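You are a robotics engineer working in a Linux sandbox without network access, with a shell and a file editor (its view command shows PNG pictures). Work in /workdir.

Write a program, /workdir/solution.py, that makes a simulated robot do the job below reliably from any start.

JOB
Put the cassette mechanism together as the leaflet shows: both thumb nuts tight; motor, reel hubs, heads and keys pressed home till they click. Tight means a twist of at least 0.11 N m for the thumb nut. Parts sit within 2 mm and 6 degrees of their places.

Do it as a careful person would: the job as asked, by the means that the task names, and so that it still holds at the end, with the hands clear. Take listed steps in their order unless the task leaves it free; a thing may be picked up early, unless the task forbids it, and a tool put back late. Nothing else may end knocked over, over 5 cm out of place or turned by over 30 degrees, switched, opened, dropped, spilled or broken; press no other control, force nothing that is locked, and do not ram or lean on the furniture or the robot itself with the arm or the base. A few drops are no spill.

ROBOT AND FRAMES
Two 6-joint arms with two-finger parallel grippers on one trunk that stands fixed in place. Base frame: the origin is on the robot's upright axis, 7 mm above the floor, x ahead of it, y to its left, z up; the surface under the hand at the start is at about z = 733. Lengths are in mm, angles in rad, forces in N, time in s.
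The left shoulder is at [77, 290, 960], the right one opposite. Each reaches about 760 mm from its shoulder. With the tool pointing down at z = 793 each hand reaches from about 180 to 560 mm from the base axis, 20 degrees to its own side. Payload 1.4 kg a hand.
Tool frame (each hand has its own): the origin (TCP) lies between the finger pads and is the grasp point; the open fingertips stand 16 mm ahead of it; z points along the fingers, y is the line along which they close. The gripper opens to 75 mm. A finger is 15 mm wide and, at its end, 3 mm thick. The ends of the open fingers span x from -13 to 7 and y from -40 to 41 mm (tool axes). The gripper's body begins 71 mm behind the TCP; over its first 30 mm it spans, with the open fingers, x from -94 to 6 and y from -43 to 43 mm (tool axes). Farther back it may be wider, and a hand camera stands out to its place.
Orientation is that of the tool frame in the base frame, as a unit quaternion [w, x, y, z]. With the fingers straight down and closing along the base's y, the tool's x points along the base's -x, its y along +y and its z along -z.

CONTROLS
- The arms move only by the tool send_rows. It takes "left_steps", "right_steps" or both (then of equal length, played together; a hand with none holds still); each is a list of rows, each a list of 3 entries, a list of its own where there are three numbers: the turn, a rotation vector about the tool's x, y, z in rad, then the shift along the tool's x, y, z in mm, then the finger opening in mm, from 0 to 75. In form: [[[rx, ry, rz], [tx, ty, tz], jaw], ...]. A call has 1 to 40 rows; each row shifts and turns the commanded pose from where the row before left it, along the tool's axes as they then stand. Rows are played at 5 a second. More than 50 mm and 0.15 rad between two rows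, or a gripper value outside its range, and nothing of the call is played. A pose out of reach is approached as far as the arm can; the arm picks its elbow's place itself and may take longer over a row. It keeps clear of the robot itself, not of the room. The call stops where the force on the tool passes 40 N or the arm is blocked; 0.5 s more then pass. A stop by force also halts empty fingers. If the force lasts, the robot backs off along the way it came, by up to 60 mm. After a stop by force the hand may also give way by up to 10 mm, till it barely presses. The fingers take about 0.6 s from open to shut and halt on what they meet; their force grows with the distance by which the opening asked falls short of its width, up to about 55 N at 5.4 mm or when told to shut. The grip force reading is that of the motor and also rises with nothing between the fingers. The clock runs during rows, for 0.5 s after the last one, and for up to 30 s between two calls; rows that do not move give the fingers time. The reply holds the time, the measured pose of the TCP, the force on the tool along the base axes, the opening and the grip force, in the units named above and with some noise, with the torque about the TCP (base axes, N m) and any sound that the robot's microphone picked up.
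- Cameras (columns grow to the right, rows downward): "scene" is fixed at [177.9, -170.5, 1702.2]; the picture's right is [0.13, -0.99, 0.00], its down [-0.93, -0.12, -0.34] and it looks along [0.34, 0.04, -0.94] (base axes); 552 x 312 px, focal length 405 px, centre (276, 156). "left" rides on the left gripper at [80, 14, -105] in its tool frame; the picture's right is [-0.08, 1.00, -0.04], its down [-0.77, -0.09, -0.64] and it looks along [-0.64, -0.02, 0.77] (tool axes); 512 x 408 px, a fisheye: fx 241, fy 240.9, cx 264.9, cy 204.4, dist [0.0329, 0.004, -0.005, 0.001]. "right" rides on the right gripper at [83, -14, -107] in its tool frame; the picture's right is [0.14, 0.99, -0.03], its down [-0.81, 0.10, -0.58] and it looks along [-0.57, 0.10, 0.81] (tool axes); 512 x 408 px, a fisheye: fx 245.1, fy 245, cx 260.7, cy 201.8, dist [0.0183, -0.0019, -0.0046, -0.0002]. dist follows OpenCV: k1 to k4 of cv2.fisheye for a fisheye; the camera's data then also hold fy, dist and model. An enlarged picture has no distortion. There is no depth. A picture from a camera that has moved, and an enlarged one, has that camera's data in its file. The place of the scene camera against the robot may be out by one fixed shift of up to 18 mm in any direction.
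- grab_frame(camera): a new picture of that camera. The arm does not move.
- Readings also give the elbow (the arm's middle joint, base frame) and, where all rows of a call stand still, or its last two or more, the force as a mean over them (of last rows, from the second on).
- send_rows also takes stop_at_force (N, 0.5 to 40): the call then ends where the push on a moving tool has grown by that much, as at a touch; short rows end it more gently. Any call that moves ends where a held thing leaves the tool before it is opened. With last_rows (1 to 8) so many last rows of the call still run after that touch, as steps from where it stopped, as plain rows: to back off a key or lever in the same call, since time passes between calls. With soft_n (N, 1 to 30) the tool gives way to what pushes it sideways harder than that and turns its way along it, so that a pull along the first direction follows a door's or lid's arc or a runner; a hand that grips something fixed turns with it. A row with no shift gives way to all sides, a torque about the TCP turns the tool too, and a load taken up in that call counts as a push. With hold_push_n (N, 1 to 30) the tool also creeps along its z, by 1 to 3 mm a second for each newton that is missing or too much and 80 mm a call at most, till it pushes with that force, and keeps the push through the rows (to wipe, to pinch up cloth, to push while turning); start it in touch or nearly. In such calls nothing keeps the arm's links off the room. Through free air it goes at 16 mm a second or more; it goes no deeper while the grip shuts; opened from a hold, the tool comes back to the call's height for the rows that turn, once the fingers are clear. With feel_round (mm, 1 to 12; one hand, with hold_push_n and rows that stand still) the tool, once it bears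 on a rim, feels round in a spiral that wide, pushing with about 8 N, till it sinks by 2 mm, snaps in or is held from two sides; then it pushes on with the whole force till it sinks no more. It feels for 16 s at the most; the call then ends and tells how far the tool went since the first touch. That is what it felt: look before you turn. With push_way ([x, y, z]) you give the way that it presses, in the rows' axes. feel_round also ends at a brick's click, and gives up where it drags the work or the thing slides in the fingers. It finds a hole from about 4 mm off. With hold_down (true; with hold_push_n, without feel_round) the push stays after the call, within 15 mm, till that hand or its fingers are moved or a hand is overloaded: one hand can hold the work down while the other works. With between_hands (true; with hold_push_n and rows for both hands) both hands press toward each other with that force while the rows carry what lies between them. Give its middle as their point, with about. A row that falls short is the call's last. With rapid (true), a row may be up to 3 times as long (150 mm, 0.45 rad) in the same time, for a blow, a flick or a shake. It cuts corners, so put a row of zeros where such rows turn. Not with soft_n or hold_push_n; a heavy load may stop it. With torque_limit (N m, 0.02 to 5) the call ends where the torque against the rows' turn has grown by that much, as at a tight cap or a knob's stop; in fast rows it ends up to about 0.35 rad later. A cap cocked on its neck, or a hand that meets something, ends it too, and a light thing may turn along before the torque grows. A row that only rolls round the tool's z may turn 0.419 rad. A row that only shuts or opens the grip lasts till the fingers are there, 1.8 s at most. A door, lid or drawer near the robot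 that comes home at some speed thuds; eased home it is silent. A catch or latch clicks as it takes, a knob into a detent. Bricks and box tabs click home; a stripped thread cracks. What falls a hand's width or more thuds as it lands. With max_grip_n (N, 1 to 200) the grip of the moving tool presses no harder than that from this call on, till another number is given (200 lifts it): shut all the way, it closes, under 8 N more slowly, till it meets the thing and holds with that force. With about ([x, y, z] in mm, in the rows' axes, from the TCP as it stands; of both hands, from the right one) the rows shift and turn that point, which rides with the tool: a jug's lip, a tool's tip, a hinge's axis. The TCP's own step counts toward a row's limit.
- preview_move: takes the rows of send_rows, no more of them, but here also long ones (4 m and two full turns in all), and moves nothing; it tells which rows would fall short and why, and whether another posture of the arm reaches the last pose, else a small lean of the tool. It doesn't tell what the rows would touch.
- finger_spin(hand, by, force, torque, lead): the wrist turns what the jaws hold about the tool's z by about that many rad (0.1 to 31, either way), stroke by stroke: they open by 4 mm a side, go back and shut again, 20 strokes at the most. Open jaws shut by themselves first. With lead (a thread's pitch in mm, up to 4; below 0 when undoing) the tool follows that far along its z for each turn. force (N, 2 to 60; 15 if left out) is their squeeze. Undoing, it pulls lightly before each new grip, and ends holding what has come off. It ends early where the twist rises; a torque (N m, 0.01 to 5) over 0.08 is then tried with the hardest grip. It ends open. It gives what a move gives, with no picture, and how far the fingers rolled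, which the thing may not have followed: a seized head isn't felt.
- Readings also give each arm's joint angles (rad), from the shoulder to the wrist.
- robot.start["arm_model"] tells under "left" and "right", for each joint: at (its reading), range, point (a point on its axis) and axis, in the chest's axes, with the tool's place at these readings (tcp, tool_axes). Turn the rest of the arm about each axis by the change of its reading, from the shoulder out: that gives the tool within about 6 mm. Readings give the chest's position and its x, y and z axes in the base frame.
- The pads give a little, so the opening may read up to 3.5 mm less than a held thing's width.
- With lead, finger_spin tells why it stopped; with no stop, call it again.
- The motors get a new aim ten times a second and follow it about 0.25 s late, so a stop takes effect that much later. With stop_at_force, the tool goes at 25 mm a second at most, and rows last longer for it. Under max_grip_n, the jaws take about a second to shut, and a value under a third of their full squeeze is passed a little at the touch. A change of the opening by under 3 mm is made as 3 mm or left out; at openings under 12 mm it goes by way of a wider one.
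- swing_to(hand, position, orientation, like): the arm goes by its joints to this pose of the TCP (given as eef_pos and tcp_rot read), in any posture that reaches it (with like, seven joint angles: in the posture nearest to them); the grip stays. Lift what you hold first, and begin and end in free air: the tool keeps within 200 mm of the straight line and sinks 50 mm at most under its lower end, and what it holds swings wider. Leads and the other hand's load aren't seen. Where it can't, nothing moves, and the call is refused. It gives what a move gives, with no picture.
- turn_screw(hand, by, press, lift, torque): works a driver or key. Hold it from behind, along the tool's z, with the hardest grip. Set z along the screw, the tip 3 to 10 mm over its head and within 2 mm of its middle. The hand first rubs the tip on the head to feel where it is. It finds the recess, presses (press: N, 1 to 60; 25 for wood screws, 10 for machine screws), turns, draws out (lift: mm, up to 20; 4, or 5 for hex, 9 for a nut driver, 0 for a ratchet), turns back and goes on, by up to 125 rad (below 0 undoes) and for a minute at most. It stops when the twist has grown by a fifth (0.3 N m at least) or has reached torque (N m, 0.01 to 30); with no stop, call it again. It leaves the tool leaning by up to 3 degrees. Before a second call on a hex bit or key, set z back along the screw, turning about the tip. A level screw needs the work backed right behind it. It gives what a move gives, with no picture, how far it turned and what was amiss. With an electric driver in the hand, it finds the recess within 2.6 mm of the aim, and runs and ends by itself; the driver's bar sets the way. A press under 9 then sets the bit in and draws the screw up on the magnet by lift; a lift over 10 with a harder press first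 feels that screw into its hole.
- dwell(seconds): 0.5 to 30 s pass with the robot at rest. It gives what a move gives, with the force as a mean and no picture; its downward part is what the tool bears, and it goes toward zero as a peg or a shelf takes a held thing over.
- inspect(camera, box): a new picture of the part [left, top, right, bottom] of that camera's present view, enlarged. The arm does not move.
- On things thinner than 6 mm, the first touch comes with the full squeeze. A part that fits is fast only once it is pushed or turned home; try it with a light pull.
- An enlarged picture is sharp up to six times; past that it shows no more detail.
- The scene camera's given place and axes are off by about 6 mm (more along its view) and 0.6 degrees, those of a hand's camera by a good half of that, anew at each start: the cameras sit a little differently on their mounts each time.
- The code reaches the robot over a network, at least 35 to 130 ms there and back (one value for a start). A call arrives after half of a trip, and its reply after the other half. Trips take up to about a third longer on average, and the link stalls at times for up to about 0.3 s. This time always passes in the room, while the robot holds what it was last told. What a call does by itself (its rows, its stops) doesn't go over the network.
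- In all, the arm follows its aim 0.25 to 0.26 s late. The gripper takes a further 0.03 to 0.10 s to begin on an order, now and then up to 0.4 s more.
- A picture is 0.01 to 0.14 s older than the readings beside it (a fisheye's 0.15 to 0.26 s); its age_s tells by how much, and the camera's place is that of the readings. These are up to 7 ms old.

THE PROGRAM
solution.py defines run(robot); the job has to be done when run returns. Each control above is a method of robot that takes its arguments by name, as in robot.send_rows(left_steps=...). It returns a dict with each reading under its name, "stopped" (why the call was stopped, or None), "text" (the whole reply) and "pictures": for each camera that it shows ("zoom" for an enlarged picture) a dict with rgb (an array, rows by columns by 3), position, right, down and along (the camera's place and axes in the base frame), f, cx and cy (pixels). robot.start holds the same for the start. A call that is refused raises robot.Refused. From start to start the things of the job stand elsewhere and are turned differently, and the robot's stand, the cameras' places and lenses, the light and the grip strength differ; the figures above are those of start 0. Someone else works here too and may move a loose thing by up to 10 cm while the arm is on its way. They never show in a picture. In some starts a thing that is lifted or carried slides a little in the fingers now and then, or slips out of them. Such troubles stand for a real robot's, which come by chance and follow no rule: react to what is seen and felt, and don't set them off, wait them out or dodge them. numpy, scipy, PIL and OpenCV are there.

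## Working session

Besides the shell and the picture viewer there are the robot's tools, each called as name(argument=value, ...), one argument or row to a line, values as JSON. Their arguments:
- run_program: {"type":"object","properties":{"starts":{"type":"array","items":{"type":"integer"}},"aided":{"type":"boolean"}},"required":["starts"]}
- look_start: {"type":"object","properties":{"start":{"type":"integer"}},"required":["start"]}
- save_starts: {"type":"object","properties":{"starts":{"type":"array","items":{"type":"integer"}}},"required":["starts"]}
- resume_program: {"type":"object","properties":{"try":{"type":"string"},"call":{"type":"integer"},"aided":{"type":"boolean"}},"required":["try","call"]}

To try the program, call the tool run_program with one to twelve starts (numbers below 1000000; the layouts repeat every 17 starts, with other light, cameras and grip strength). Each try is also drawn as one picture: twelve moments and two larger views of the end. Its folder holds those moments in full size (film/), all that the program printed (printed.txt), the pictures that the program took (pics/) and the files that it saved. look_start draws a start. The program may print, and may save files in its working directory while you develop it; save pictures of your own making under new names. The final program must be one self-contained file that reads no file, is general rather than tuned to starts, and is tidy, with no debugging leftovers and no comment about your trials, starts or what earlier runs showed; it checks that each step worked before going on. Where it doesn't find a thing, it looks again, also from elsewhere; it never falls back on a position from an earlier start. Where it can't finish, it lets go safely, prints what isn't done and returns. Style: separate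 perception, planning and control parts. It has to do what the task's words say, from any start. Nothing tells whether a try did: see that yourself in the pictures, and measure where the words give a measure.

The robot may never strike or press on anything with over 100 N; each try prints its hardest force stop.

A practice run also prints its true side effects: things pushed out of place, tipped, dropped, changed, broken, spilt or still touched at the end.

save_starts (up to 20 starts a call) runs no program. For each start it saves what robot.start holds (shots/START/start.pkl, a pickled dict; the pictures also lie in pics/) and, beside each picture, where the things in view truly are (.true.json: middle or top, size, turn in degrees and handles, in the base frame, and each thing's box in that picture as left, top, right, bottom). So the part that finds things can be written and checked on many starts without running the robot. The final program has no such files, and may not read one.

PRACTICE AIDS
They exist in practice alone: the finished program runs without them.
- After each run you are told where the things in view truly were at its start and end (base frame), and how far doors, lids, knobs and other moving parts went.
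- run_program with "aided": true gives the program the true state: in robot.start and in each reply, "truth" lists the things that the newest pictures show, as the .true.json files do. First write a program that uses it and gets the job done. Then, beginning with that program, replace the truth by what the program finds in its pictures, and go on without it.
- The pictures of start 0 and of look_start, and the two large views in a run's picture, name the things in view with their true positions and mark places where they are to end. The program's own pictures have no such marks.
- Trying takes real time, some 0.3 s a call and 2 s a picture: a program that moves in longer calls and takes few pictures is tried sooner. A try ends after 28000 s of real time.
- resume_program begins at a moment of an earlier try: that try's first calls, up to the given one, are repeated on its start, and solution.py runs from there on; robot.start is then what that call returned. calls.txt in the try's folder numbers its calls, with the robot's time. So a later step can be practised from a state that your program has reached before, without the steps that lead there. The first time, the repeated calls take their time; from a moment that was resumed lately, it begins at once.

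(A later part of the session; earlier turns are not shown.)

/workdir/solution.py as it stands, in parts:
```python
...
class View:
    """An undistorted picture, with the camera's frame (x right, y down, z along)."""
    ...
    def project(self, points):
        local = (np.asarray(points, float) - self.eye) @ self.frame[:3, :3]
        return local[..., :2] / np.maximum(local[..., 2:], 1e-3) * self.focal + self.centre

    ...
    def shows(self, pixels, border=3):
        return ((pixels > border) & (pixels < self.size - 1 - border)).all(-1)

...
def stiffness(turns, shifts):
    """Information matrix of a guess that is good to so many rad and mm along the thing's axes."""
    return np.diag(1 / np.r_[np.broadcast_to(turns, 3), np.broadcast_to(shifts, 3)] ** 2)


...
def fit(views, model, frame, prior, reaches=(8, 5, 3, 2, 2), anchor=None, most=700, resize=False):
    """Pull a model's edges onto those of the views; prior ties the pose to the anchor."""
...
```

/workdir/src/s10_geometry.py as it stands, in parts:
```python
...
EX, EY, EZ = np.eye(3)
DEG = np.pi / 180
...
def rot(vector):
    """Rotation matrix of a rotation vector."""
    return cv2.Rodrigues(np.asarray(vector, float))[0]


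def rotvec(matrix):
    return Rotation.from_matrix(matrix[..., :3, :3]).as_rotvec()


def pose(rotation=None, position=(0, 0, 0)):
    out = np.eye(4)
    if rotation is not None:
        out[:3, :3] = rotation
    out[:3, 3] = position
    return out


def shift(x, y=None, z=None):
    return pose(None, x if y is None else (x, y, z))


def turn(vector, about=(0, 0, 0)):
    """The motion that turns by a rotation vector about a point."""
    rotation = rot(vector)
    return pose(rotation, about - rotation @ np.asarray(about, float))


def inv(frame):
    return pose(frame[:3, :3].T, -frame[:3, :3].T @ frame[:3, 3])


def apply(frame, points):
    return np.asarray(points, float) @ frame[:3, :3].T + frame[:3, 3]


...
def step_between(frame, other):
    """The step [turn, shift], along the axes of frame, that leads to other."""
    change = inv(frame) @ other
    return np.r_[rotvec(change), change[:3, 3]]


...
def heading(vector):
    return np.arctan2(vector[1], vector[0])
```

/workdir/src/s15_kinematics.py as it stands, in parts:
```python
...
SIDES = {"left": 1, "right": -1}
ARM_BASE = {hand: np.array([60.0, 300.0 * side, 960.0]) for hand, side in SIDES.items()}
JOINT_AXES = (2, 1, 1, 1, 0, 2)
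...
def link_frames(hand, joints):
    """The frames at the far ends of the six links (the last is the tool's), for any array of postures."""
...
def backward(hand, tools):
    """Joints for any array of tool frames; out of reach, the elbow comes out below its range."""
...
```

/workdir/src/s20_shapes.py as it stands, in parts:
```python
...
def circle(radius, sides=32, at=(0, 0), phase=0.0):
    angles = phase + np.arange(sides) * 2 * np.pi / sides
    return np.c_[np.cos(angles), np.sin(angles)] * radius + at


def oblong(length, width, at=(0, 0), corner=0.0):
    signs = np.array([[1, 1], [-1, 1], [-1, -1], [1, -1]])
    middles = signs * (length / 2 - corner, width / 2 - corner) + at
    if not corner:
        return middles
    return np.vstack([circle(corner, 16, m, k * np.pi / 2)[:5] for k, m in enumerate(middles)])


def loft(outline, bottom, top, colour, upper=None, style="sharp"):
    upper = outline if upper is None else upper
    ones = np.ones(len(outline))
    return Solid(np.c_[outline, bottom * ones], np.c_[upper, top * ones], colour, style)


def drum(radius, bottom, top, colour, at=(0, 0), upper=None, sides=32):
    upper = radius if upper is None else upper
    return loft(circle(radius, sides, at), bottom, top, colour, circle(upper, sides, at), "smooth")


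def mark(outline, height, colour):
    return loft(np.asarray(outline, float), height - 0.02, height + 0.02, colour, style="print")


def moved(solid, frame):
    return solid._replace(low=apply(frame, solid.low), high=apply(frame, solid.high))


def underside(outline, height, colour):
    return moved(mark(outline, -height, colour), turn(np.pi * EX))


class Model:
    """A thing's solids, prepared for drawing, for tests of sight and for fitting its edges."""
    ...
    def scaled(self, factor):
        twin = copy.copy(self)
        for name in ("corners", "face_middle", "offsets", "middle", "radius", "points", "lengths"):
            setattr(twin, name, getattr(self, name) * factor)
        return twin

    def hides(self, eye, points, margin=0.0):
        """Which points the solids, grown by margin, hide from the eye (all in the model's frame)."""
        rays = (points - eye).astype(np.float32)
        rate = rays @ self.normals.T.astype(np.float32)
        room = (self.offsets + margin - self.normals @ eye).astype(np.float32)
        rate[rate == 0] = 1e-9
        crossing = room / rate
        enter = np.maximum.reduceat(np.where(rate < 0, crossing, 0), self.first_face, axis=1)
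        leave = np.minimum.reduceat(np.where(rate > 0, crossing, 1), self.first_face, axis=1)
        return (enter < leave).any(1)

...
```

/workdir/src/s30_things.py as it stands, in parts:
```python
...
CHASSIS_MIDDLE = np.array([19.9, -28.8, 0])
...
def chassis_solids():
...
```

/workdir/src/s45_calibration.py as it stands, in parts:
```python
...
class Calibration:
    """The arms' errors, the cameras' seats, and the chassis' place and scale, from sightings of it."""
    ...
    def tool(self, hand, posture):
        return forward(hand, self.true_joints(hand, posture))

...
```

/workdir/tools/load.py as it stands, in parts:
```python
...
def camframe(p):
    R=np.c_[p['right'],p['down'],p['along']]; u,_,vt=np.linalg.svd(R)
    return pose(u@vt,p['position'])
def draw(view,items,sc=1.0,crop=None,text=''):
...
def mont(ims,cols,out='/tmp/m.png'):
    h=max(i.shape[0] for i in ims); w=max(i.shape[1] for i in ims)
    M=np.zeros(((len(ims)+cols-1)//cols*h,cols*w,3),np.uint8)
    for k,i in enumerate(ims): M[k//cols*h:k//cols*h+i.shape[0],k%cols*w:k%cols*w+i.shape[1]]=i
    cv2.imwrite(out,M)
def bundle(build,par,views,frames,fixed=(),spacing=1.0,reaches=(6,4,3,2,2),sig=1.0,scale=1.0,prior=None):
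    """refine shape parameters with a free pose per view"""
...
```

View /tmp/m.png

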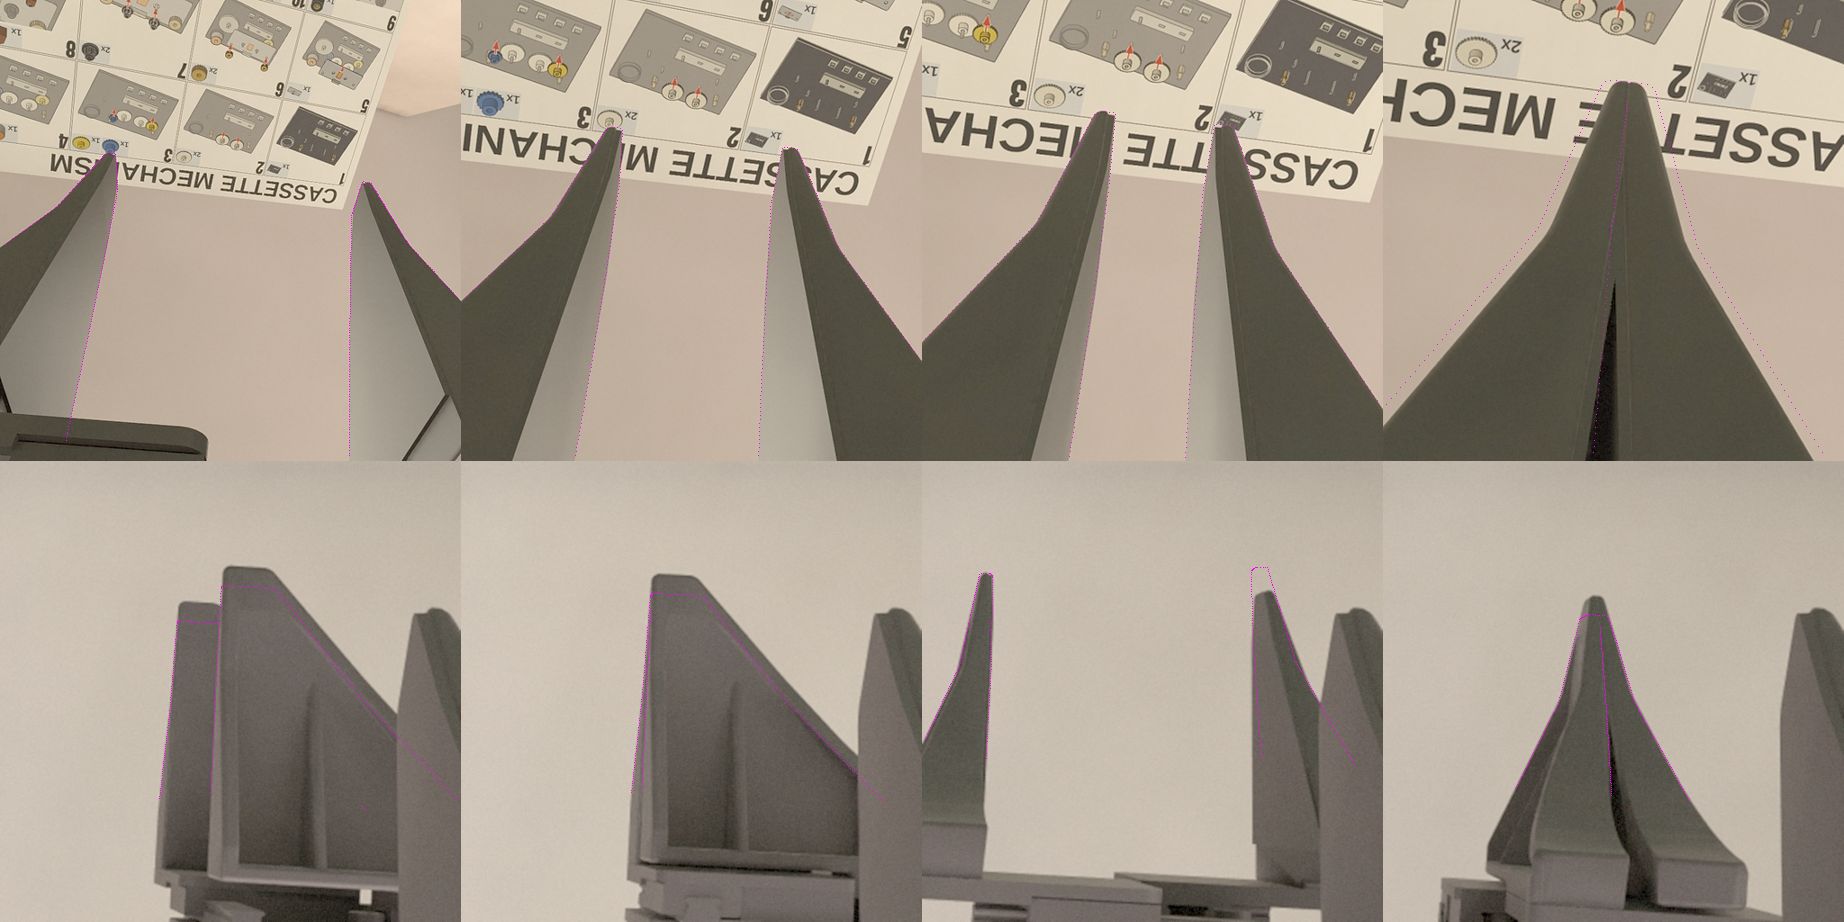

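```bash
cd /workdir && cat >> src/s30_things.py <<'E'
def toothed(count, root, tip, height, colour):
    tooth = loft(np.array([[tip, -0.48], [tip, 0.48], [root - 0.3, 1], [root - 0.3, -1]]), 0, height, colour)
    return [drum(root, 0, height, colour, sides=2 * count)] + [
        moved(tooth, turn(2 * np.pi * k / count * EZ)) for k in range(count)]


def boss(bottom, colour):
    return [drum(5.48, bottom, 13, colour), mark(circle(2.15, 24), 13, "hole"), underside(circle(2.9, 24), 0, "hole")]


def gear_solids(count, colour, plain):
    radius = count / 2
    disc = [drum(radius + 0.35, 0, 3.45, colour)] if plain else toothed(count, radius - 0.1, radius + 0.8, 3.45, colour)
    return disc + boss(3.45, colour)


def nut_solids(plain):
    body = [drum(9.25, 0, 12, "brass")] if plain else toothed(20, 8.72, 9.6, 12, "brass")
    return body + [mark(circle(2.74, 24), 12, "hole"), underside(circle(3.4, 24), 0, "hole")]


def motor_solids():
    return [drum(15, 0, 22, "steel", sides=48), drum(15, 22, 23, "steel", upper=14, sides=48),
            mark(circle(13, 48), 23, "orange"), drum(4.55, 23, 28, "brass")]


def hub_solids(plain):
    splines = [moved(loft(oblong(11, 1.47), 2, 11, "black"), turn(k * np.pi / 3 * EZ)) for k in range(3)]
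    return [drum(8.5, 0, 2, "black"), drum(5.0 if plain else 4.64, 2, 12.7, "black"),
            drum(4.64, 12.7, 15, "black", upper=3)] + ([] if plain else splines)


def roller_solids():
    rings = [(circle(3.72, 24), "brass"), (circle(2.88, 24), "hole")]
    return [drum(7, 0, 11, "black")] + [f(ring, z, colour) for ring, colour in rings for f, z in ((mark, 11), (underside, 0))]


def head_solids(width, colour):
    face = np.array([[-2, -6], [2, -6], [2, 3], [1, 5.3], [0, 6], [-1, 5.3], [-2, 3]]) * (width / 4, 1)
    return [loft(face, 0, 12, colour), mark(oblong(3.1, 4.1, (0, 3.3)), 12, "black"),
            loft(oblong(8, 3.05), -5.08, 0, "brass"), loft(oblong(6.2, 1.2), -6, -5.08, "brass", oblong(8, 3.05))]


def arrow(back, tip, width):
    return [[tip, 0], [back, width / 2], [back, -width / 2]]


def key_solids(colour, signs, ink="white"):
    return [loft(oblong(22, 20, corner=1.5), 0, 9, colour, style="smooth"), loft(oblong(22, 20), 9, 12.8, colour),
            loft(oblong(22, 20), 12.8, 14, colour, oblong(19.6, 17.6))] + [mark(sign, 14, ink) for sign in signs]


# A finger's sections in the tool's frame: z, x of the back edge, and y of the inner and outer faces.
FINGER = np.array([[15.2, -7.2, -0.08, 3.0], [-11.3, -29.1, 0.72, 7.73], [-38.8, -54.7, 2.6, 19.24]])
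FINGER_FRONT = 6.5


def finger_model(opening):
    solids = []
    for side in (1, -1):
        rings = [(np.array([[FINGER_FRONT, inner], [FINGER_FRONT, outer - 0.6], [FINGER_FRONT - 0.6, outer],
                            [back, outer], [back, inner]]) + (0, opening / 2))[::side] * (1, side)
                 for _, back, inner, outer in FINGER]
        solids += [loft(rings[k + 1], FINGER[k + 1, 0], FINGER[k, 0], "black", rings[k], "smooth") for k in (0, 1)]
    model = Model(solids, 0.7)
    return model.keeping((np.abs(model.tangents[:, 2]) > 0.1) | (model.points[:, 2] > 14))


E
python3 - <<'E'
s=open('/workdir/src/s20_shapes.py').read()
s=s.replace('''    def hides(self''','''    def keeping(self, chosen):
        """The model with only these of its edge points."""
        twin = copy.copy(self)
        for name in ("edges", "share", "lengths", "points", "tangents"):
            setattr(twin, name, getattr(self, name)[chosen])
        return twin

    def hides(self''')
open('/workdir/src/s20_shapes.py','w').write(s)
E
cat > exp/cal2.py <<'E'
exec(open('/workdir/tools/load.py').read())
CH=Model(chassis_solids(),1.5)
for st in (12,6):
    L=pickle.load(open(f'data/009_start{st}.pkl','rb')); c=L[0]['cal']
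    print({k:v for k,v in L[20]['r'].items() if 'chest' in k})
    for e in L:
        if e['tag']=='chassis':
            v=View(e['pic'],e['frame']); f=fit([v],CH.scaled(c['scale']),c['chassis'],stiffness(.03,10),(15,10,7,5,3,2,2))
            d=step_between(c['chassis']@shift(CHASSIS_MIDDLE),f.frame@shift(CHASSIS_MIDDLE)); print(e['hand'][0],round(f.support,2),d[:3]/DEG,d[3:],e['post'][0])
    S=pickle.load(open(f'shots/{st}/start.pkl','rb')); print(S['chest position'],S['chest axes'],[S['arm_model'][h]['joints'][0] if 'joints' in S['arm_model'][h] else list(S['arm_model'][h]) for h in SIDES])
E
python3 exp/cal2.py
```

```text
{'chest position': [0.2, -0.3, 960.0], 'chest axes': [[1.0, 0.0, 0.0], [0.0, 1.0, 0.0], [0.0, 0.0, 1.0]]}
l 0.76 [0.13 0.01 0.02] [-0.44 -0.89  0.6 ] [-0.66  0.41  1.55  0.74  0.45  1.23]
l 0.77 [ 0.18 -0.13  0.01] [-1.2   0.65  0.45] [-0.92  0.52  1.26  0.93  0.15  1.08]
l 0.79 [ 0.1  -0.12 -0.14] [ 0.29 -0.58 -0.25] [-0.99  0.65  1.09  1.04 -0.05  0.86]
l 0.77 [-0.08  0.01  0.07] [ 0.13 -0.1   0.35] [-0.83  0.54  1.67  0.32  0.22  0.58]
l 0.82 [-0.18  0.01  0.04] [0.14 0.08 0.11] [-1.25  1.11  0.7   1.09 -0.59  0.46]
l 0.78 [-0.04 -0.18 -0.05] [ 0.33 -1.27 -0.54] [-0.58  0.55  1.23  0.84  0.47  0.22]
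l 0.77 [ 0.05 -0.18  0.04] [-0.13  0.38 -0.56] [-0.46  0.63  1.35  0.78  0.64  0.03]
l 0.73 [-0.16  0.03 -0.07] [-0.02  0.4   0.03] [-0.78  0.62  1.52  0.37  0.01 -0.56]
r 0.81 [-0.56  0.52  0.03] [-0.09 -0.16 -0.77] [ 0.45  0.68  1.38  0.93 -0.18 -0.56]
r 0.78 [-0.17 -0.19  0.28] [-0.88 -0.92 -0.66] [-0.15  0.81  1.36  1.07 -0.74  0.  ]
r 0.84 [-0.2   0.55 -0.  ] [ 0.09  2.06 -0.48] [ 0.09  0.98  0.9   1.36 -0.45  0.06]
r 0.76 [-0.25  0.12 -0.02] [ 0.14 -0.85  0.59] [0.65 0.33 1.9  0.54 0.43 0.43]
r 0.79 [-0.67  0.14 -0.07] [ 0.05 -1.26  1.97] [0.41 0.77 1.15 1.34 0.19 1.36]
r 0.87 [ 0.25 -0.53  0.02] [ 0.07  0.46 -0.43] [0.3  0.52 1.65 0.94 0.03 1.46]
r 0.82 [-0.64  0.16 -0.02] [0.2  0.12 1.37] [0.28 0.5  1.41 1.28 0.06 1.69]
r 0.85 [ 0.42 -0.11  0.11] [-0.08  1.18 -0.41] [0.55 0.39 1.65 1.09 0.4  1.77]
[0.2, -0.3, 960.0] [[1.0, 0.0, 0.0], [0.0, 1.0, 0.0], [0.0, 0.0, 1.0]] [['at', 'range', 'point', 'axis', 'slides', 'tcp', 'tool_axes'], ['at', 'range', 'point', 'axis', 'slides', 'tcp', 'tool_axes']]
{'chest position': [0.1, 0.1, 960.0], 'chest axes': [[1.0, 0.0, 0.0], [0.0, 1.0, 0.0], [0.0, 0.0, 1.0]]}
l 0.79 [-0.22 -0.41 -0.03] [ 0.21 -0.27  0.45] [-0.77  0.17  1.88  0.57  0.03  1.27]
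l 0.77 [-0.15 -0.06 -0.09] [-0.4  -0.72 -0.23] [-0.39  0.26  1.76  0.68  0.47  1.26]
l 0.78 [-0.12 -0.52 -0.05] [-0.19  1.1   0.24] [-0.75  0.47  1.36  0.95 -0.05  0.86]
l 0.75 [ 0.23 -0.01 -0.16] [ 0.08 -0.58 -0.47] [-0.35  1.05  0.51  1.38  0.61  0.79]
l 0.77 [-0.12 -0.13  0.01] [-0.12  0.31 -0.66] [-0.3   0.4   1.45  0.8   0.49  0.25]
l 0.75 [-0.13 -0.04 -0.  ] [-0.31  0.34 -0.42] [-0.52  0.47  1.74  0.29  0.01 -0.56]
l 0.78 [-0.27 -0.18 -0.11] [ 0.02 -0.26  0.67] [-0.68  0.48  1.8   0.32 -0.42 -1.22]
l 0.8 [-0.16  0.11 -0.08] [0.25 0.43 0.4 ] [-0.82  0.66  1.38  0.87 -0.68 -1.58]
r 0.76 [0.25 0.99 0.14] [0.6  0.24 0.07] [ 0.81  0.91  0.99  1.18  0.17 -1.59]
r 0.7 [-0.13  0.05 -0.07] [ 0.47 -0.1   1.03] [ 0.26  0.17  2.39 -0.09 -0.64 -1.43]
r 0.76 [-0.55  0.2   0.01] [-0.17 -0.69  2.22] [ 1.02  0.78  1.13  0.97  0.58 -0.15]
r 0.77 [0.14 0.5  0.35] [-1.04  0.02 -0.3 ] [ 0.48  0.51  1.21  1.09 -0.15  0.  ]
r 0.73 [-0.04 -0.01  0.18] [-0.57 -0.33 -0.74] [ 0.14  0.78  1.02  1.11 -0.63  0.03]
r 0.71 [-0.1   0.06 -0.02] [-0.02 -0.11  0.26] [ 0.26  0.32  1.87  0.29 -0.48  0.09]
r 0.75 [-0.21  0.4   0.08] [-0.04  0.36 -0.44] [ 0.36  0.66  1.48  0.52 -0.21  0.69]
r 0.75 [-0.19 -0.09 -0.03] [ 1.2   0.24 -0.91] [ 0.05  0.03  2.44 -0.04 -0.49  1.1 ]
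[0.1, 0.1, 960.0] [[1.0, -0.0002, 0.0], [0.0002, 1.0, 0.0], [0.0, 0.0, 1.0]] [['at', 'range', 'point', 'axis', 'slides', 'tcp', 'tool_axes'], ['at', 'range', 'point', 'axis', 'slides', 'tcp', 'tool_axes']]
```

```bash
cd /workdir && cat > exp/cal3.py <<'E'
exec(open('/workdir/tools/load.py').read())
CH=Model(chassis_solids(),1.5)
MS={'reel gear':gear_solids(34,'w',1),'cam gear':gear_solids(28,'w',1),'idler gear':gear_solids(18,'w',1),'thumb nut':nut_solids(1),'drive motor':motor_solids(),'reel hub':hub_solids(1),'pinch roller':roller_solids(),'flywheel':[drum(27,0,6,'s',sides=64)]+boss(6,'s')}
MS={k:Model(v,.7) for k,v in MS.items()}
out={}
for st in (12,6):
    L=pickle.load(open(f'data/009_start{st}.pkl','rb')); c=L[0]['cal']; O=[]
    for e in L:
        if e['tag']=='chassis':
            v=View(e['pic'],e['frame']); f=fit([v],CH.scaled(c['scale']),c['chassis'],stiffness(.03,10),(15,10,7,5,3,2,2))
            O.append((e['hand'],e['post'],None,inv(v.frame)@f.frame))
        elif e['tag'] in MS:
            v=View(e['pic'],e['frame']); m=MS[e['tag']].scaled(c['scale']); em=EdgeMap(v,e['at'],.8)
            f=fit([v],m,em.place(m,shift(e['at']-m.middle),36)[1],stiffness(.05,10),(10,7,5,4,3))
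            if f.support>.4: O.append((e['hand'],e['post'],e['at'],apply(inv(v.frame)@f.frame,m.middle)))
    out[st]=(O,c,L[0]['mount'])
pickle.dump(out,open('data/sight.pkl','wb'))
E
python3 exp/cal3.py; cat > exp/cal4.py <<'E'
exec(open('/workdir/tools/load.py').read())
for st,(O,c,mount) in pickle.load(open('data/sight.pkl','rb')).items():
  for bs in (1e-3,6.):
    cal=Calibration(mount)
    def res(x,show=False):
        cal.errors=dict(zip(SIDES,cal.USUAL+cal.SPREAD*x[5:53].reshape(2,4,6))); Cx=pose(rot(x[3]*EZ),x[:3]); k=x[4]
        B=dict(zip(SIDES,x[53:].reshape(2,6)*bs)); r=[x[5:]]; rr=[]; ra=[]; rc=[]
        for h,post,at,seen in O:
            cam=shift(B[h][3:])@turn(B[h][:3]*.1*DEG,ARM_BASE[h])@cal.tool(h,Posture(*post))@cal.mount(h)
            if at is None:
                off=shift(-CHASSIS_MIDDLE)@inv(Cx)@cam@pose(seen[:3,:3],seen[:3,3]*k)@shift(CHASSIS_MIDDLE); r+=[rotvec(off)/.004,off[:3,3]/.5]; ra.append(rotvec(off)/DEG); rc.append(off[:3,3])
            else:
                p=apply(inv(cam),at); d=(p/p[2]-seen/seen[2])[:2]*p[2]; r.append(d/.7); rr.append(d)
        if show: print(st,bs,'parts',np.std(rr,0),'ch',np.std(ra,0),np.std(rc,0),x[:3],round(k*c['scale'],4)); [print(h,(cal.errors[h]/cal.UNITS).ravel(),B[h]) for h in SIDES]
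        return np.concatenate(r)
    x0=np.r_[c['chassis'][:3,3],heading(c['chassis'][:3,0]),1,np.zeros(60)]
    res(least_squares(res,x0,method='lm',ftol=1e-4).x,True)
E
python3 exp/cal4.py
```

```text
12 0.001 parts [4.21 3.54] ch [0.39 0.27 0.25] [1.63 1.21 1.49] [ 437.35 -120.9   756.86] 0.9058
left [ 0.52 -0.29 -1.31 -0.38  1.47  4.27 -0.    0.03  0.32  0.82  1.35  0.   -0.12  0.02  0.01  0.01 -0.06 -0.04  0.09  0.31  0.31  0.42 -1.08  2.73] [ 0. -0.  0.  0.  0. -0.]
right [ 0.17  4.65 -5.61  4.56  1.24  1.43  0.   -0.25  0.37  1.11  1.11 -0.   -0.26 -0.01 -0.01 -0.06  0.01 -0.01  0.48  0.21  0.16 -0.42 -8.88 14.75] [-0. -0.  0.  0.  0. -0.]
12 6.0 parts [0.96 0.89] ch [0.31 0.24 0.12] [0.51 0.84 0.85] [ 439.12 -122.35  760.04] 0.9214
left [ 0.34  0.34  0.17 -0.33  1.72  3.98  0.    0.01  0.03  0.36  1.35  0.   -0.09 -0.02 -0.01  0.   -0.04 -0.05 -0.12  0.26  0.23  2.21  0.58 -3.1 ] [ 0.72 -5.57  1.23 -0.02 -0.06  1.72]
right [-0.09  0.15 -0.8   4.78  0.68  1.33  0.    0.09 -0.04  0.88  1.47 -0.   -0.1  -0.02  0.01 -0.03 -0.02 -0.05  0.31 -0.   -0.01  0.92 -4.08  6.78] [  2.91 -16.43  -0.31  11.96   1.22  -9.96]
6 0.001 parts [0.87 1.12] ch [0.27 0.45 0.18] [0.68 0.6  0.69] [516.62  26.86 764.06] 0.9616
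left [ 0.33 -0.2  -0.4  -0.01  1.    3.99  0.    0.02  0.08  0.45  0.85 -0.   -0.14 -0.02 -0.   -0.02 -0.02 -0.05  0.27  0.17  0.12  1.55  3.13 -2.63] [ 0. -0.  0.  0. -0.  0.]
right [-0.44 -0.83  0.49 -0.35 -0.62  0.15 -0.    0.06 -0.01  0.52  0.39 -0.   -0.1  -0.03 -0.02 -0.01 -0.01 -0.06  0.14 -0.19 -0.19  0.69  3.25  0.66] [-0. -0. -0.  0. -0.  0.]
6 6.0 parts [0.57 0.55] ch [0.16 0.18 0.08] [0.5  0.5  0.42] [516.98  27.09 762.7 ] 0.9632
left [ 0.38 -0.04 -0.27  0.2   1.14  3.92 -0.    0.05  0.07  0.52  1.31 -0.   -0.09 -0.03 -0.   -0.01 -0.03 -0.05  0.17  0.02  0.01  2.45  2.78 -2.87] [ 1.88 -8.07  1.36  0.24 -2.52 -1.82]
right [-0.15  0.05  0.43 -0.35 -0.8   0.63 -0.    0.06  0.02  0.4   1.1   0.   -0.1  -0.03 -0.01 -0.01 -0.03 -0.05 -0.1  -0.12 -0.09 -0.84  3.17 -0.23] [ -3.54 -10.72  -0.53   0.69   0.29  -0.19]
```

```bash
cd /workdir && python3 - <<'E'
s=open('exp/cal4.py').read()
s=s.replace("for bs in (1e-3,6.)","for bs in (15.,)").replace("    res(least_squares(res,x0,method='lm',ftol=1e-4).x,True)","""    x=least_squares(res,x0,method='lm',ftol=1e-5,loss='linear').x; res(x,True); B=dict(zip(SIDES,x[53:].reshape(2,6)*bs))
    for h,sg in SIDES.items():
        for z in (760,860,957):
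            T=np.array([pose(np.diag([-1.,1,-1]),[X,Y*sg,z]) for X,Y in [(310,120),(450,120),(310,300),(480,300),(310,480)]])
            R=shift(B[h][3:])@turn(B[h][:3]*.1*DEG,ARM_BASE[h])@cal.tool(h,Posture(backward(h,T),0))
            print(h,z,np.round(R[:,:3,3]-T[:,:3,3],1).tolist())""")
open('exp/cal4.py','w').write(s)
E
python3 exp/cal4.py
```

```text
12 15.0 parts [0.96 0.88] ch [0.31 0.25 0.13] [0.51 0.84 0.85] [ 439.09 -122.35  760.07] 0.9216
left [ 0.14  0.43  0.15 -0.34  1.72  3.98  0.    0.01  0.03  0.37  1.38  0.   -0.09 -0.02 -0.01  0.   -0.04 -0.05 -0.12  0.25  0.23  2.25  0.58 -3.13] [ 0.44 -5.95  3.17 -0.12  0.08  1.8 ]
right [-0.04  0.2  -0.82  4.82  0.67  1.34 -0.    0.09 -0.04  0.88  1.44 -0.   -0.1  -0.02  0.01 -0.03 -0.02 -0.05  0.32 -0.01 -0.02  0.96 -3.96  6.69] [  3.03 -17.09  -0.83  11.75   1.18 -10.3 ]
left 760 [[-1.0, 2.2, 1.5], [-0.4, 2.7, 1.1], [-0.1, 0.3, 1.6], [-0.2, 1.6, 1.2], [1.4, -0.2, 0.4]]
left 860 [[-1.1, 1.6, 1.2], [-0.3, 2.1, 1.0], [-0.2, 0.2, 1.3], [0.0, 1.6, 1.0], [1.2, 0.2, 0.1]]
left 957 [[-1.1, 0.9, 1.0], [0.1, 1.5, 1.1], [0.0, 0.1, 1.1], [0.5, 1.5, 1.1], [1.3, 0.8, -0.0]]
right 760 [[5.1, -7.5, -1.2], [1.7, -6.5, -0.1], [1.9, 0.8, -0.3], [-0.7, 0.4, 0.6], [2.4, 9.6, -2.4]]
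right 860 [[2.8, -7.6, 0.1], [-0.2, -6.6, 0.5], [-0.4, 0.2, 1.2], [-2.5, -0.1, 1.2], [0.1, 8.6, -1.2]]
right 957 [[-0.1, -8.1, 0.7], [-3.0, -7.0, 0.2], [-3.6, -0.3, 1.8], [-5.2, -0.6, 1.0], [-2.8, 8.1, -0.6]]
6 15.0 parts [0.57 0.55] ch [0.16 0.17 0.08] [0.49 0.5  0.41] [516.98  27.09 762.69] 0.9633
left [ 0.16  0.05 -0.3   0.2   1.14  3.91  0.    0.04  0.07  0.53  1.33 -0.   -0.09 -0.03 -0.   -0.01 -0.03 -0.05  0.17  0.02  0.    2.48  2.8  -2.88] [ 1.73 -8.6   3.59  0.08 -2.48 -1.84]
right [-0.06  0.16  0.4  -0.34 -0.8   0.64  0.    0.06  0.02  0.41  1.15  0.   -0.1  -0.03 -0.01 -0.01 -0.03 -0.05 -0.1  -0.12 -0.09 -0.88  3.19 -0.24] [ -3.34 -11.58  -1.37   0.52   0.26  -0.3 ]
left 760 [[1.4, 1.6, -0.1], [0.8, 2.8, -0.3], [1.7, 0.1, 0.7], [0.2, 1.6, 0.5], [1.6, -0.5, 0.1]]
left 860 [[0.1, 1.2, -0.1], [0.1, 2.1, -0.3], [0.2, -0.2, 0.7], [-0.4, 1.3, 0.5], [0.4, -0.7, 0.0]]
left 957 [[-0.8, 0.6, -0.2], [-0.3, 1.4, -0.3], [-0.9, -0.5, 0.6], [-0.8, 1.0, 0.5], [-0.6, -0.7, -0.1]]
right 760 [[0.4, -1.5, -0.6], [0.3, -1.4, -1.1], [0.6, 1.1, 1.3], [0.2, 0.5, 0.6], [1.6, 3.0, 0.9]]
right 860 [[-0.1, -0.1, -0.9], [0.2, 0.0, -1.2], [0.1, 1.6, 0.9], [0.2, 1.0, 0.4], [1.0, 2.7, 0.6]]
right 957 [[-0.6, 1.4, -1.0], [0.4, 1.5, -1.2], [-0.2, 2.2, 0.7], [0.5, 1.6, 0.5], [0.6, 2.3, 0.5]]
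```

```bash
cd /workdir
cat > exp/k1.py <<'E'
exec(open('/workdir/tools/load.py').read())
def jac(h,q):
    fr=link_frames(h,q); piv=[ARM_BASE[h]]+[f[:3,3] for f in fr[:5]]
    ax=[fr[k][:3,a] for k,a in enumerate(JOINT_AXES)]
    return np.array([np.r_[a,np.cross(a,fr[5][:3,3]-p)] for a,p in zip(ax,piv)]).T
D=[];Tq=[];La=[]
ims=[]
for f in sorted(glob.glob('data/00*.pkl')):
    L=pickle.load(open(f,'rb'))
    for e in L:
        h=e['hand']
        if h=='scene' or e['tag'] in('tile','fingers','wide'): continue
        q=backward(h,camframe(e['pic'])@inv(L[0]['mount'][h])); qc=backward(h,e['cmd'])
        D.append(qc-q); Tq.append(jac(h,q).T@np.r_[e['r'][h+'_wrist_torque'],e['r'][h+'_contact_force']]); La.append(e['last'])
    if '008' in f:
        c=L[0]['cal']; X,Y=np.meshgrid(np.arange(-400,440,1.),-np.arange(-330,240,1.)); P=apply(c['chassis'],np.stack([X,Y,X*0-6],-1)*c['scale'])
        best=np.zeros(X.shape); out=np.zeros(X.shape+(3,),np.uint8)
        for e in L:
            if e['hand']!='scene' and e['tag'] in('board',):
                v=View(e['pic'],e['frame']); u=v.project(P).astype(np.float32); im=cv2.remap(v.rgb[...,::-1],u[...,0],u[...,1],cv2.INTER_LINEAR)
                w=v.shows(u)*(im.sum(2)>100)/np.linalg.norm(P-v.eye,axis=2)+1e-9*v.shows(u); out[w>best]=im[w>best]; best=np.maximum(best,w)
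        for x in range(0,840,100): out[::6,x]=255
        for y in range(30,570,100): out[y,::6]=255
        ims.append(out)
mont(ims[:4],2)
D,Tq,La=map(np.array,(D,Tq,La))
for k in range(6):
    ok=np.abs(D[:,k])<.02
    p=np.polyfit(D[ok,k],Tq[ok,k],1); big=ok&(np.abs(La[:,k])>.03)
    print(k,p,np.std(Tq[ok,k]-np.polyval(p,D[ok,k])).round(3),'lag',np.median((D*np.sign(La))[big,k])/DEG,np.std((D*np.sign(La))[big,k])/DEG,'torque',np.median((Tq*np.sign(La))[big,k]).round(3),np.std((Tq*np.sign(La))[big,k]).round(3))
E
python3 exp/k1.py
```

```text
0 [-17341.41    -33.45] 412.596 lag 0.10409440602733216 0.15195727324274835 torque -63.338 414.884
1 [10965.12   103.48] 553.561 lag 0.36220666422104564 0.29563236327715237 torque 107.707 552.928
2 [-32554.75    -20.05] 1152.294 lag 0.20609073428078908 0.4007840015125715 torque -574.403 1027.852
3 [23650.78    14.72] 901.65 lag 0.26979117393297386 0.36052275349376567 torque 338.767 885.88
4 [2511.57    8.49] 139.659 lag 0.264660191513955 0.15705354106825925 torque 15.077 138.049
5 [431.99  -3.89] 122.33 lag 0.2009888758956774 0.18707326935686713 torque 4.002 122.519
```

View /tmp/m.png

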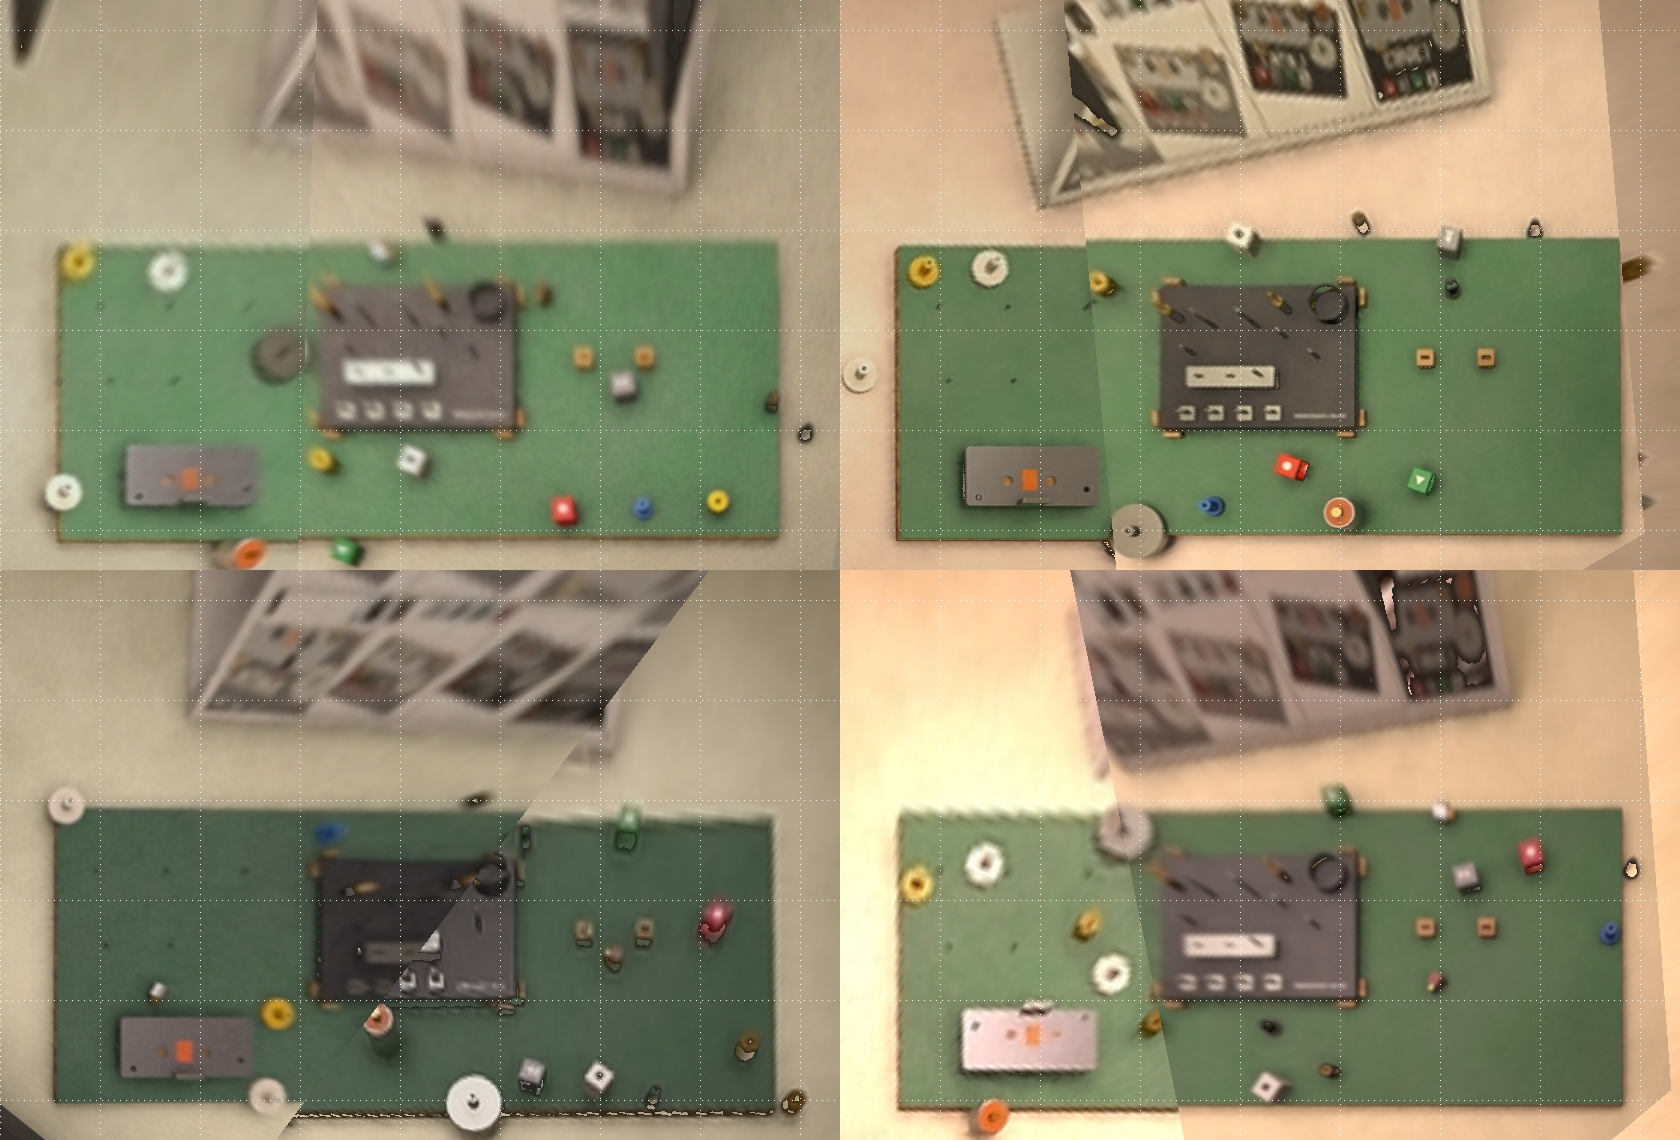

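```bash
cd /workdir && sed -i "s/np.r_\[e\['r'\]\[h+'_wrist_torque'\],/np.r_[1000*np.array(e['r'][h+'_wrist_torque']),/; s/if '008' in f:/if 0:/; s/^mont(ims.*//" exp/k1.py && python3 exp/k1.py; cat > exp/bd.py <<'E'
exec(open('/workdir/tools/load.py').read())
CH=Model(chassis_solids(),1.5)
ims=[]
L=pickle.load(open('data/009_start12.pkl','rb')); c=L[0]['cal']
for i in (12,15,45,49):
    e=L[i]; v=View(e['pic'],e['frame']); f=fit([v],CH.scaled(c['scale']),c['chassis'],stiffness(.03,10),(15,10,7,5,3,2,2))
    ims.append(draw(v,[(CH.scaled(c['scale']),f.frame)],1.0))
L=pickle.load(open('runs/007_start4/log.pkl','rb'))
for i in (59,60,57,92): ims.append(L[i]['pic']['rgb'][...,::-1])
mont(ims,4)
E
python3 exp/bd.py
```

```text
0 [-17447.64    -33.13] 407.181 lag 0.10409440602733216 0.15195727324274835 torque -58.643 410.013
1 [9699.76  105.69] 519.178 lag 0.36220666422104564 0.29563236327715237 torque 88.595 520.993
2 [-31380.01    -15.57] 1114.032 lag 0.20609073428078908 0.4007840015125715 torque -545.477 994.735
3 [21828.79    18.24] 866.306 lag 0.26979117393297386 0.36052275349376567 torque 311.391 853.204
4 [-1179.8      6.76] 136.905 lag 0.264660191513955 0.15705354106825925 torque -9.586 135.777
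5 [-1827.34    -4.54] 122.821 lag 0.2009888758956774 0.18707326935686713 torque -12.243 121.75
```

View /tmp/m.png

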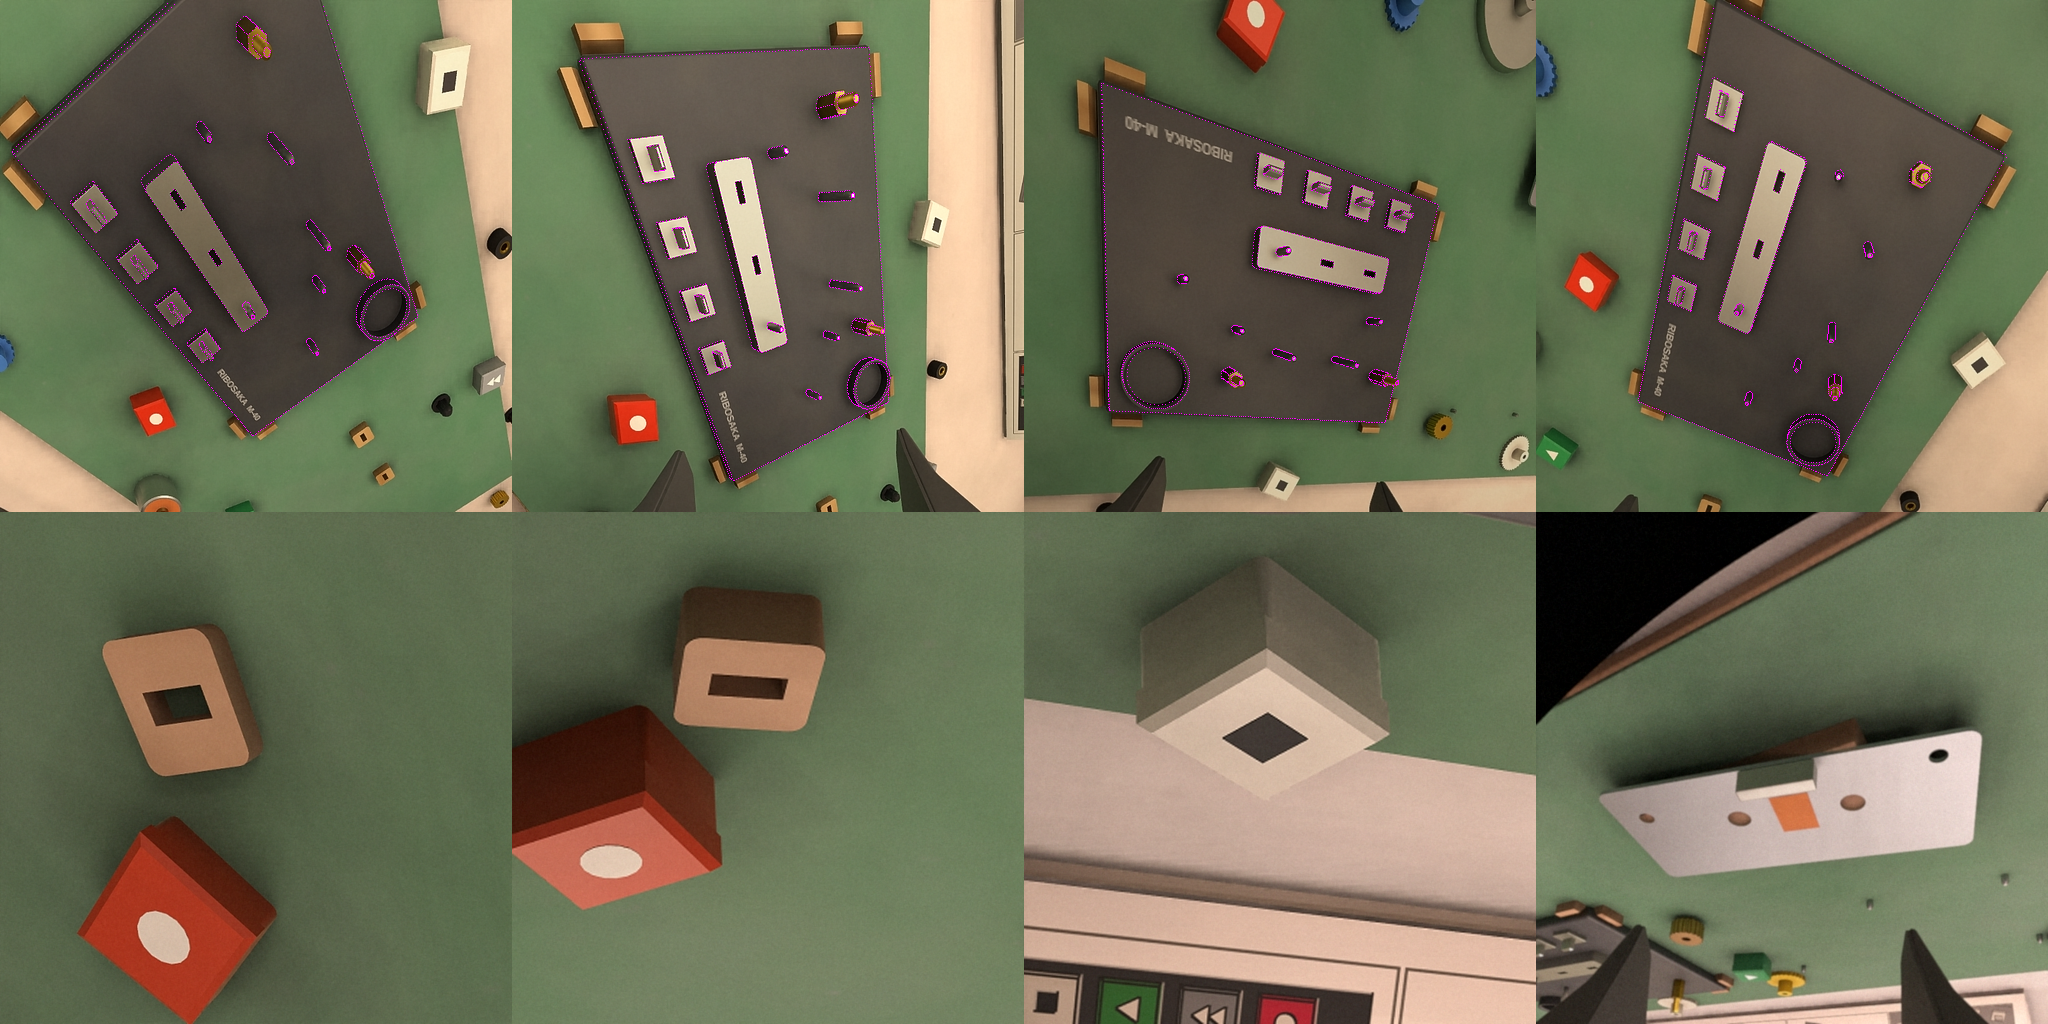

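```bash
cd /workdir && cat > exp/bd.py <<'E'
exec(open('/workdir/tools/load.py').read())
CS=chassis_solids(); CH=Model(CS,1.5)
def build(zb,bx,by,bl,bw,zt,ax,ay,cx,cy,L,W,H,hx0,hx1,hy,hs,hh,**p):
    S=CS+[loft(oblong(bl,bw,(bx,by)),zt,zb,'g')]
    for sx in (1,-1):
        for sy in (1,-1):
            S+=[loft(oblong(L,W,CHASSIS_MIDDLE[:2]+(sx*ax,sy*ay)),zb,H,'w'),loft(oblong(W,L,CHASSIS_MIDDLE[:2]+(sx*cx,sy*cy)),zb,H,'w')]
    S+=[loft(oblong(hs,hs,(x,hy),2.4),zb,hh,'w',style='smooth') for x in (hx0,hx1)]
    for k in range(5): S+=pin((p[f'x{k}'],p[f'y{k}']),zb,p['ph'],p['pr'])
    return S
par=dict(zb=-6,bx=20,by=-59,bl=720,bw=300,zt=-15,ax=86,ay=75,cx=101,cy=60,L=18,W=8,H=3,hx0=185,hx1=247,hy=-28,hs=18,hh=2,x0=-300,y0=25,x1=-225,y1=25,x2=-150,y2=25,x3=-290,y3=-50,x4=-225,y4=-50,ph=1,pr=1.8)
V=[];F=[];S=[]
for f in ('009_start12','009_start6','008_start9','008_start0'):
    L=pickle.load(open(f'data/{f}.pkl','rb')); c=L[0]['cal']
    for e in L:
        if e['tag'] not in('chassis','tile','board') or e['hand']=='scene': continue
        v=View(e['pic'],e['frame']); r=fit([v],CH.scaled(c['scale']),c['chassis'],stiffness(.03,10),(15,10,7,5,3,2,2))
        v._slopes={}
        if r.support>.55 and r.count>150: V.append(v);F.append(r.frame);S.append(c['scale'])
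del L; print(len(V)); V,F,S=V[::2],F[::2],S[::2]
par,F=bundle(build,par,V,F,(),1.5,(6,6,5,4,3,2,2),2.,S)
M=Model(build(**par),1.)
mont([draw(V[k],[(M.scaled(S[k]),F[k])],1.) for k in (0,1,3,8,12,22)],3)
E
time python3 exp/bd.py
```

```text
142
zb=-7.93, bx=19.41(±0.10), by=-57.10, bl=713.50(±0.22), bw=301.41, zt=-25.04(±0.33), ax=85.89, ay=74.46(±0.06), cx=100.26(±0.06), cy=60.09, L=16.34, W=8.67(±0.12), H=-1.97, hx0=184.65, hx1=244.26(±0.09), hy=-29.93, hs=16.30, hh=-1.07, x0=-298.41(±0.67), y0=27.68(±0.26), x1=-229.61(±0.42), y1=28.01(±0.19), x2=-151.18(±0.22), y2=28.85(±0.14), x3=-289.75(±1.03), y3=-47.02(±0.26), x4=-225.16(±0.44), y4=-46.90(±0.16), ph=-3.19(±0.20), pr=0.03
real	0m41.777s
user	0m34.887s
sys	0m6.602s
```

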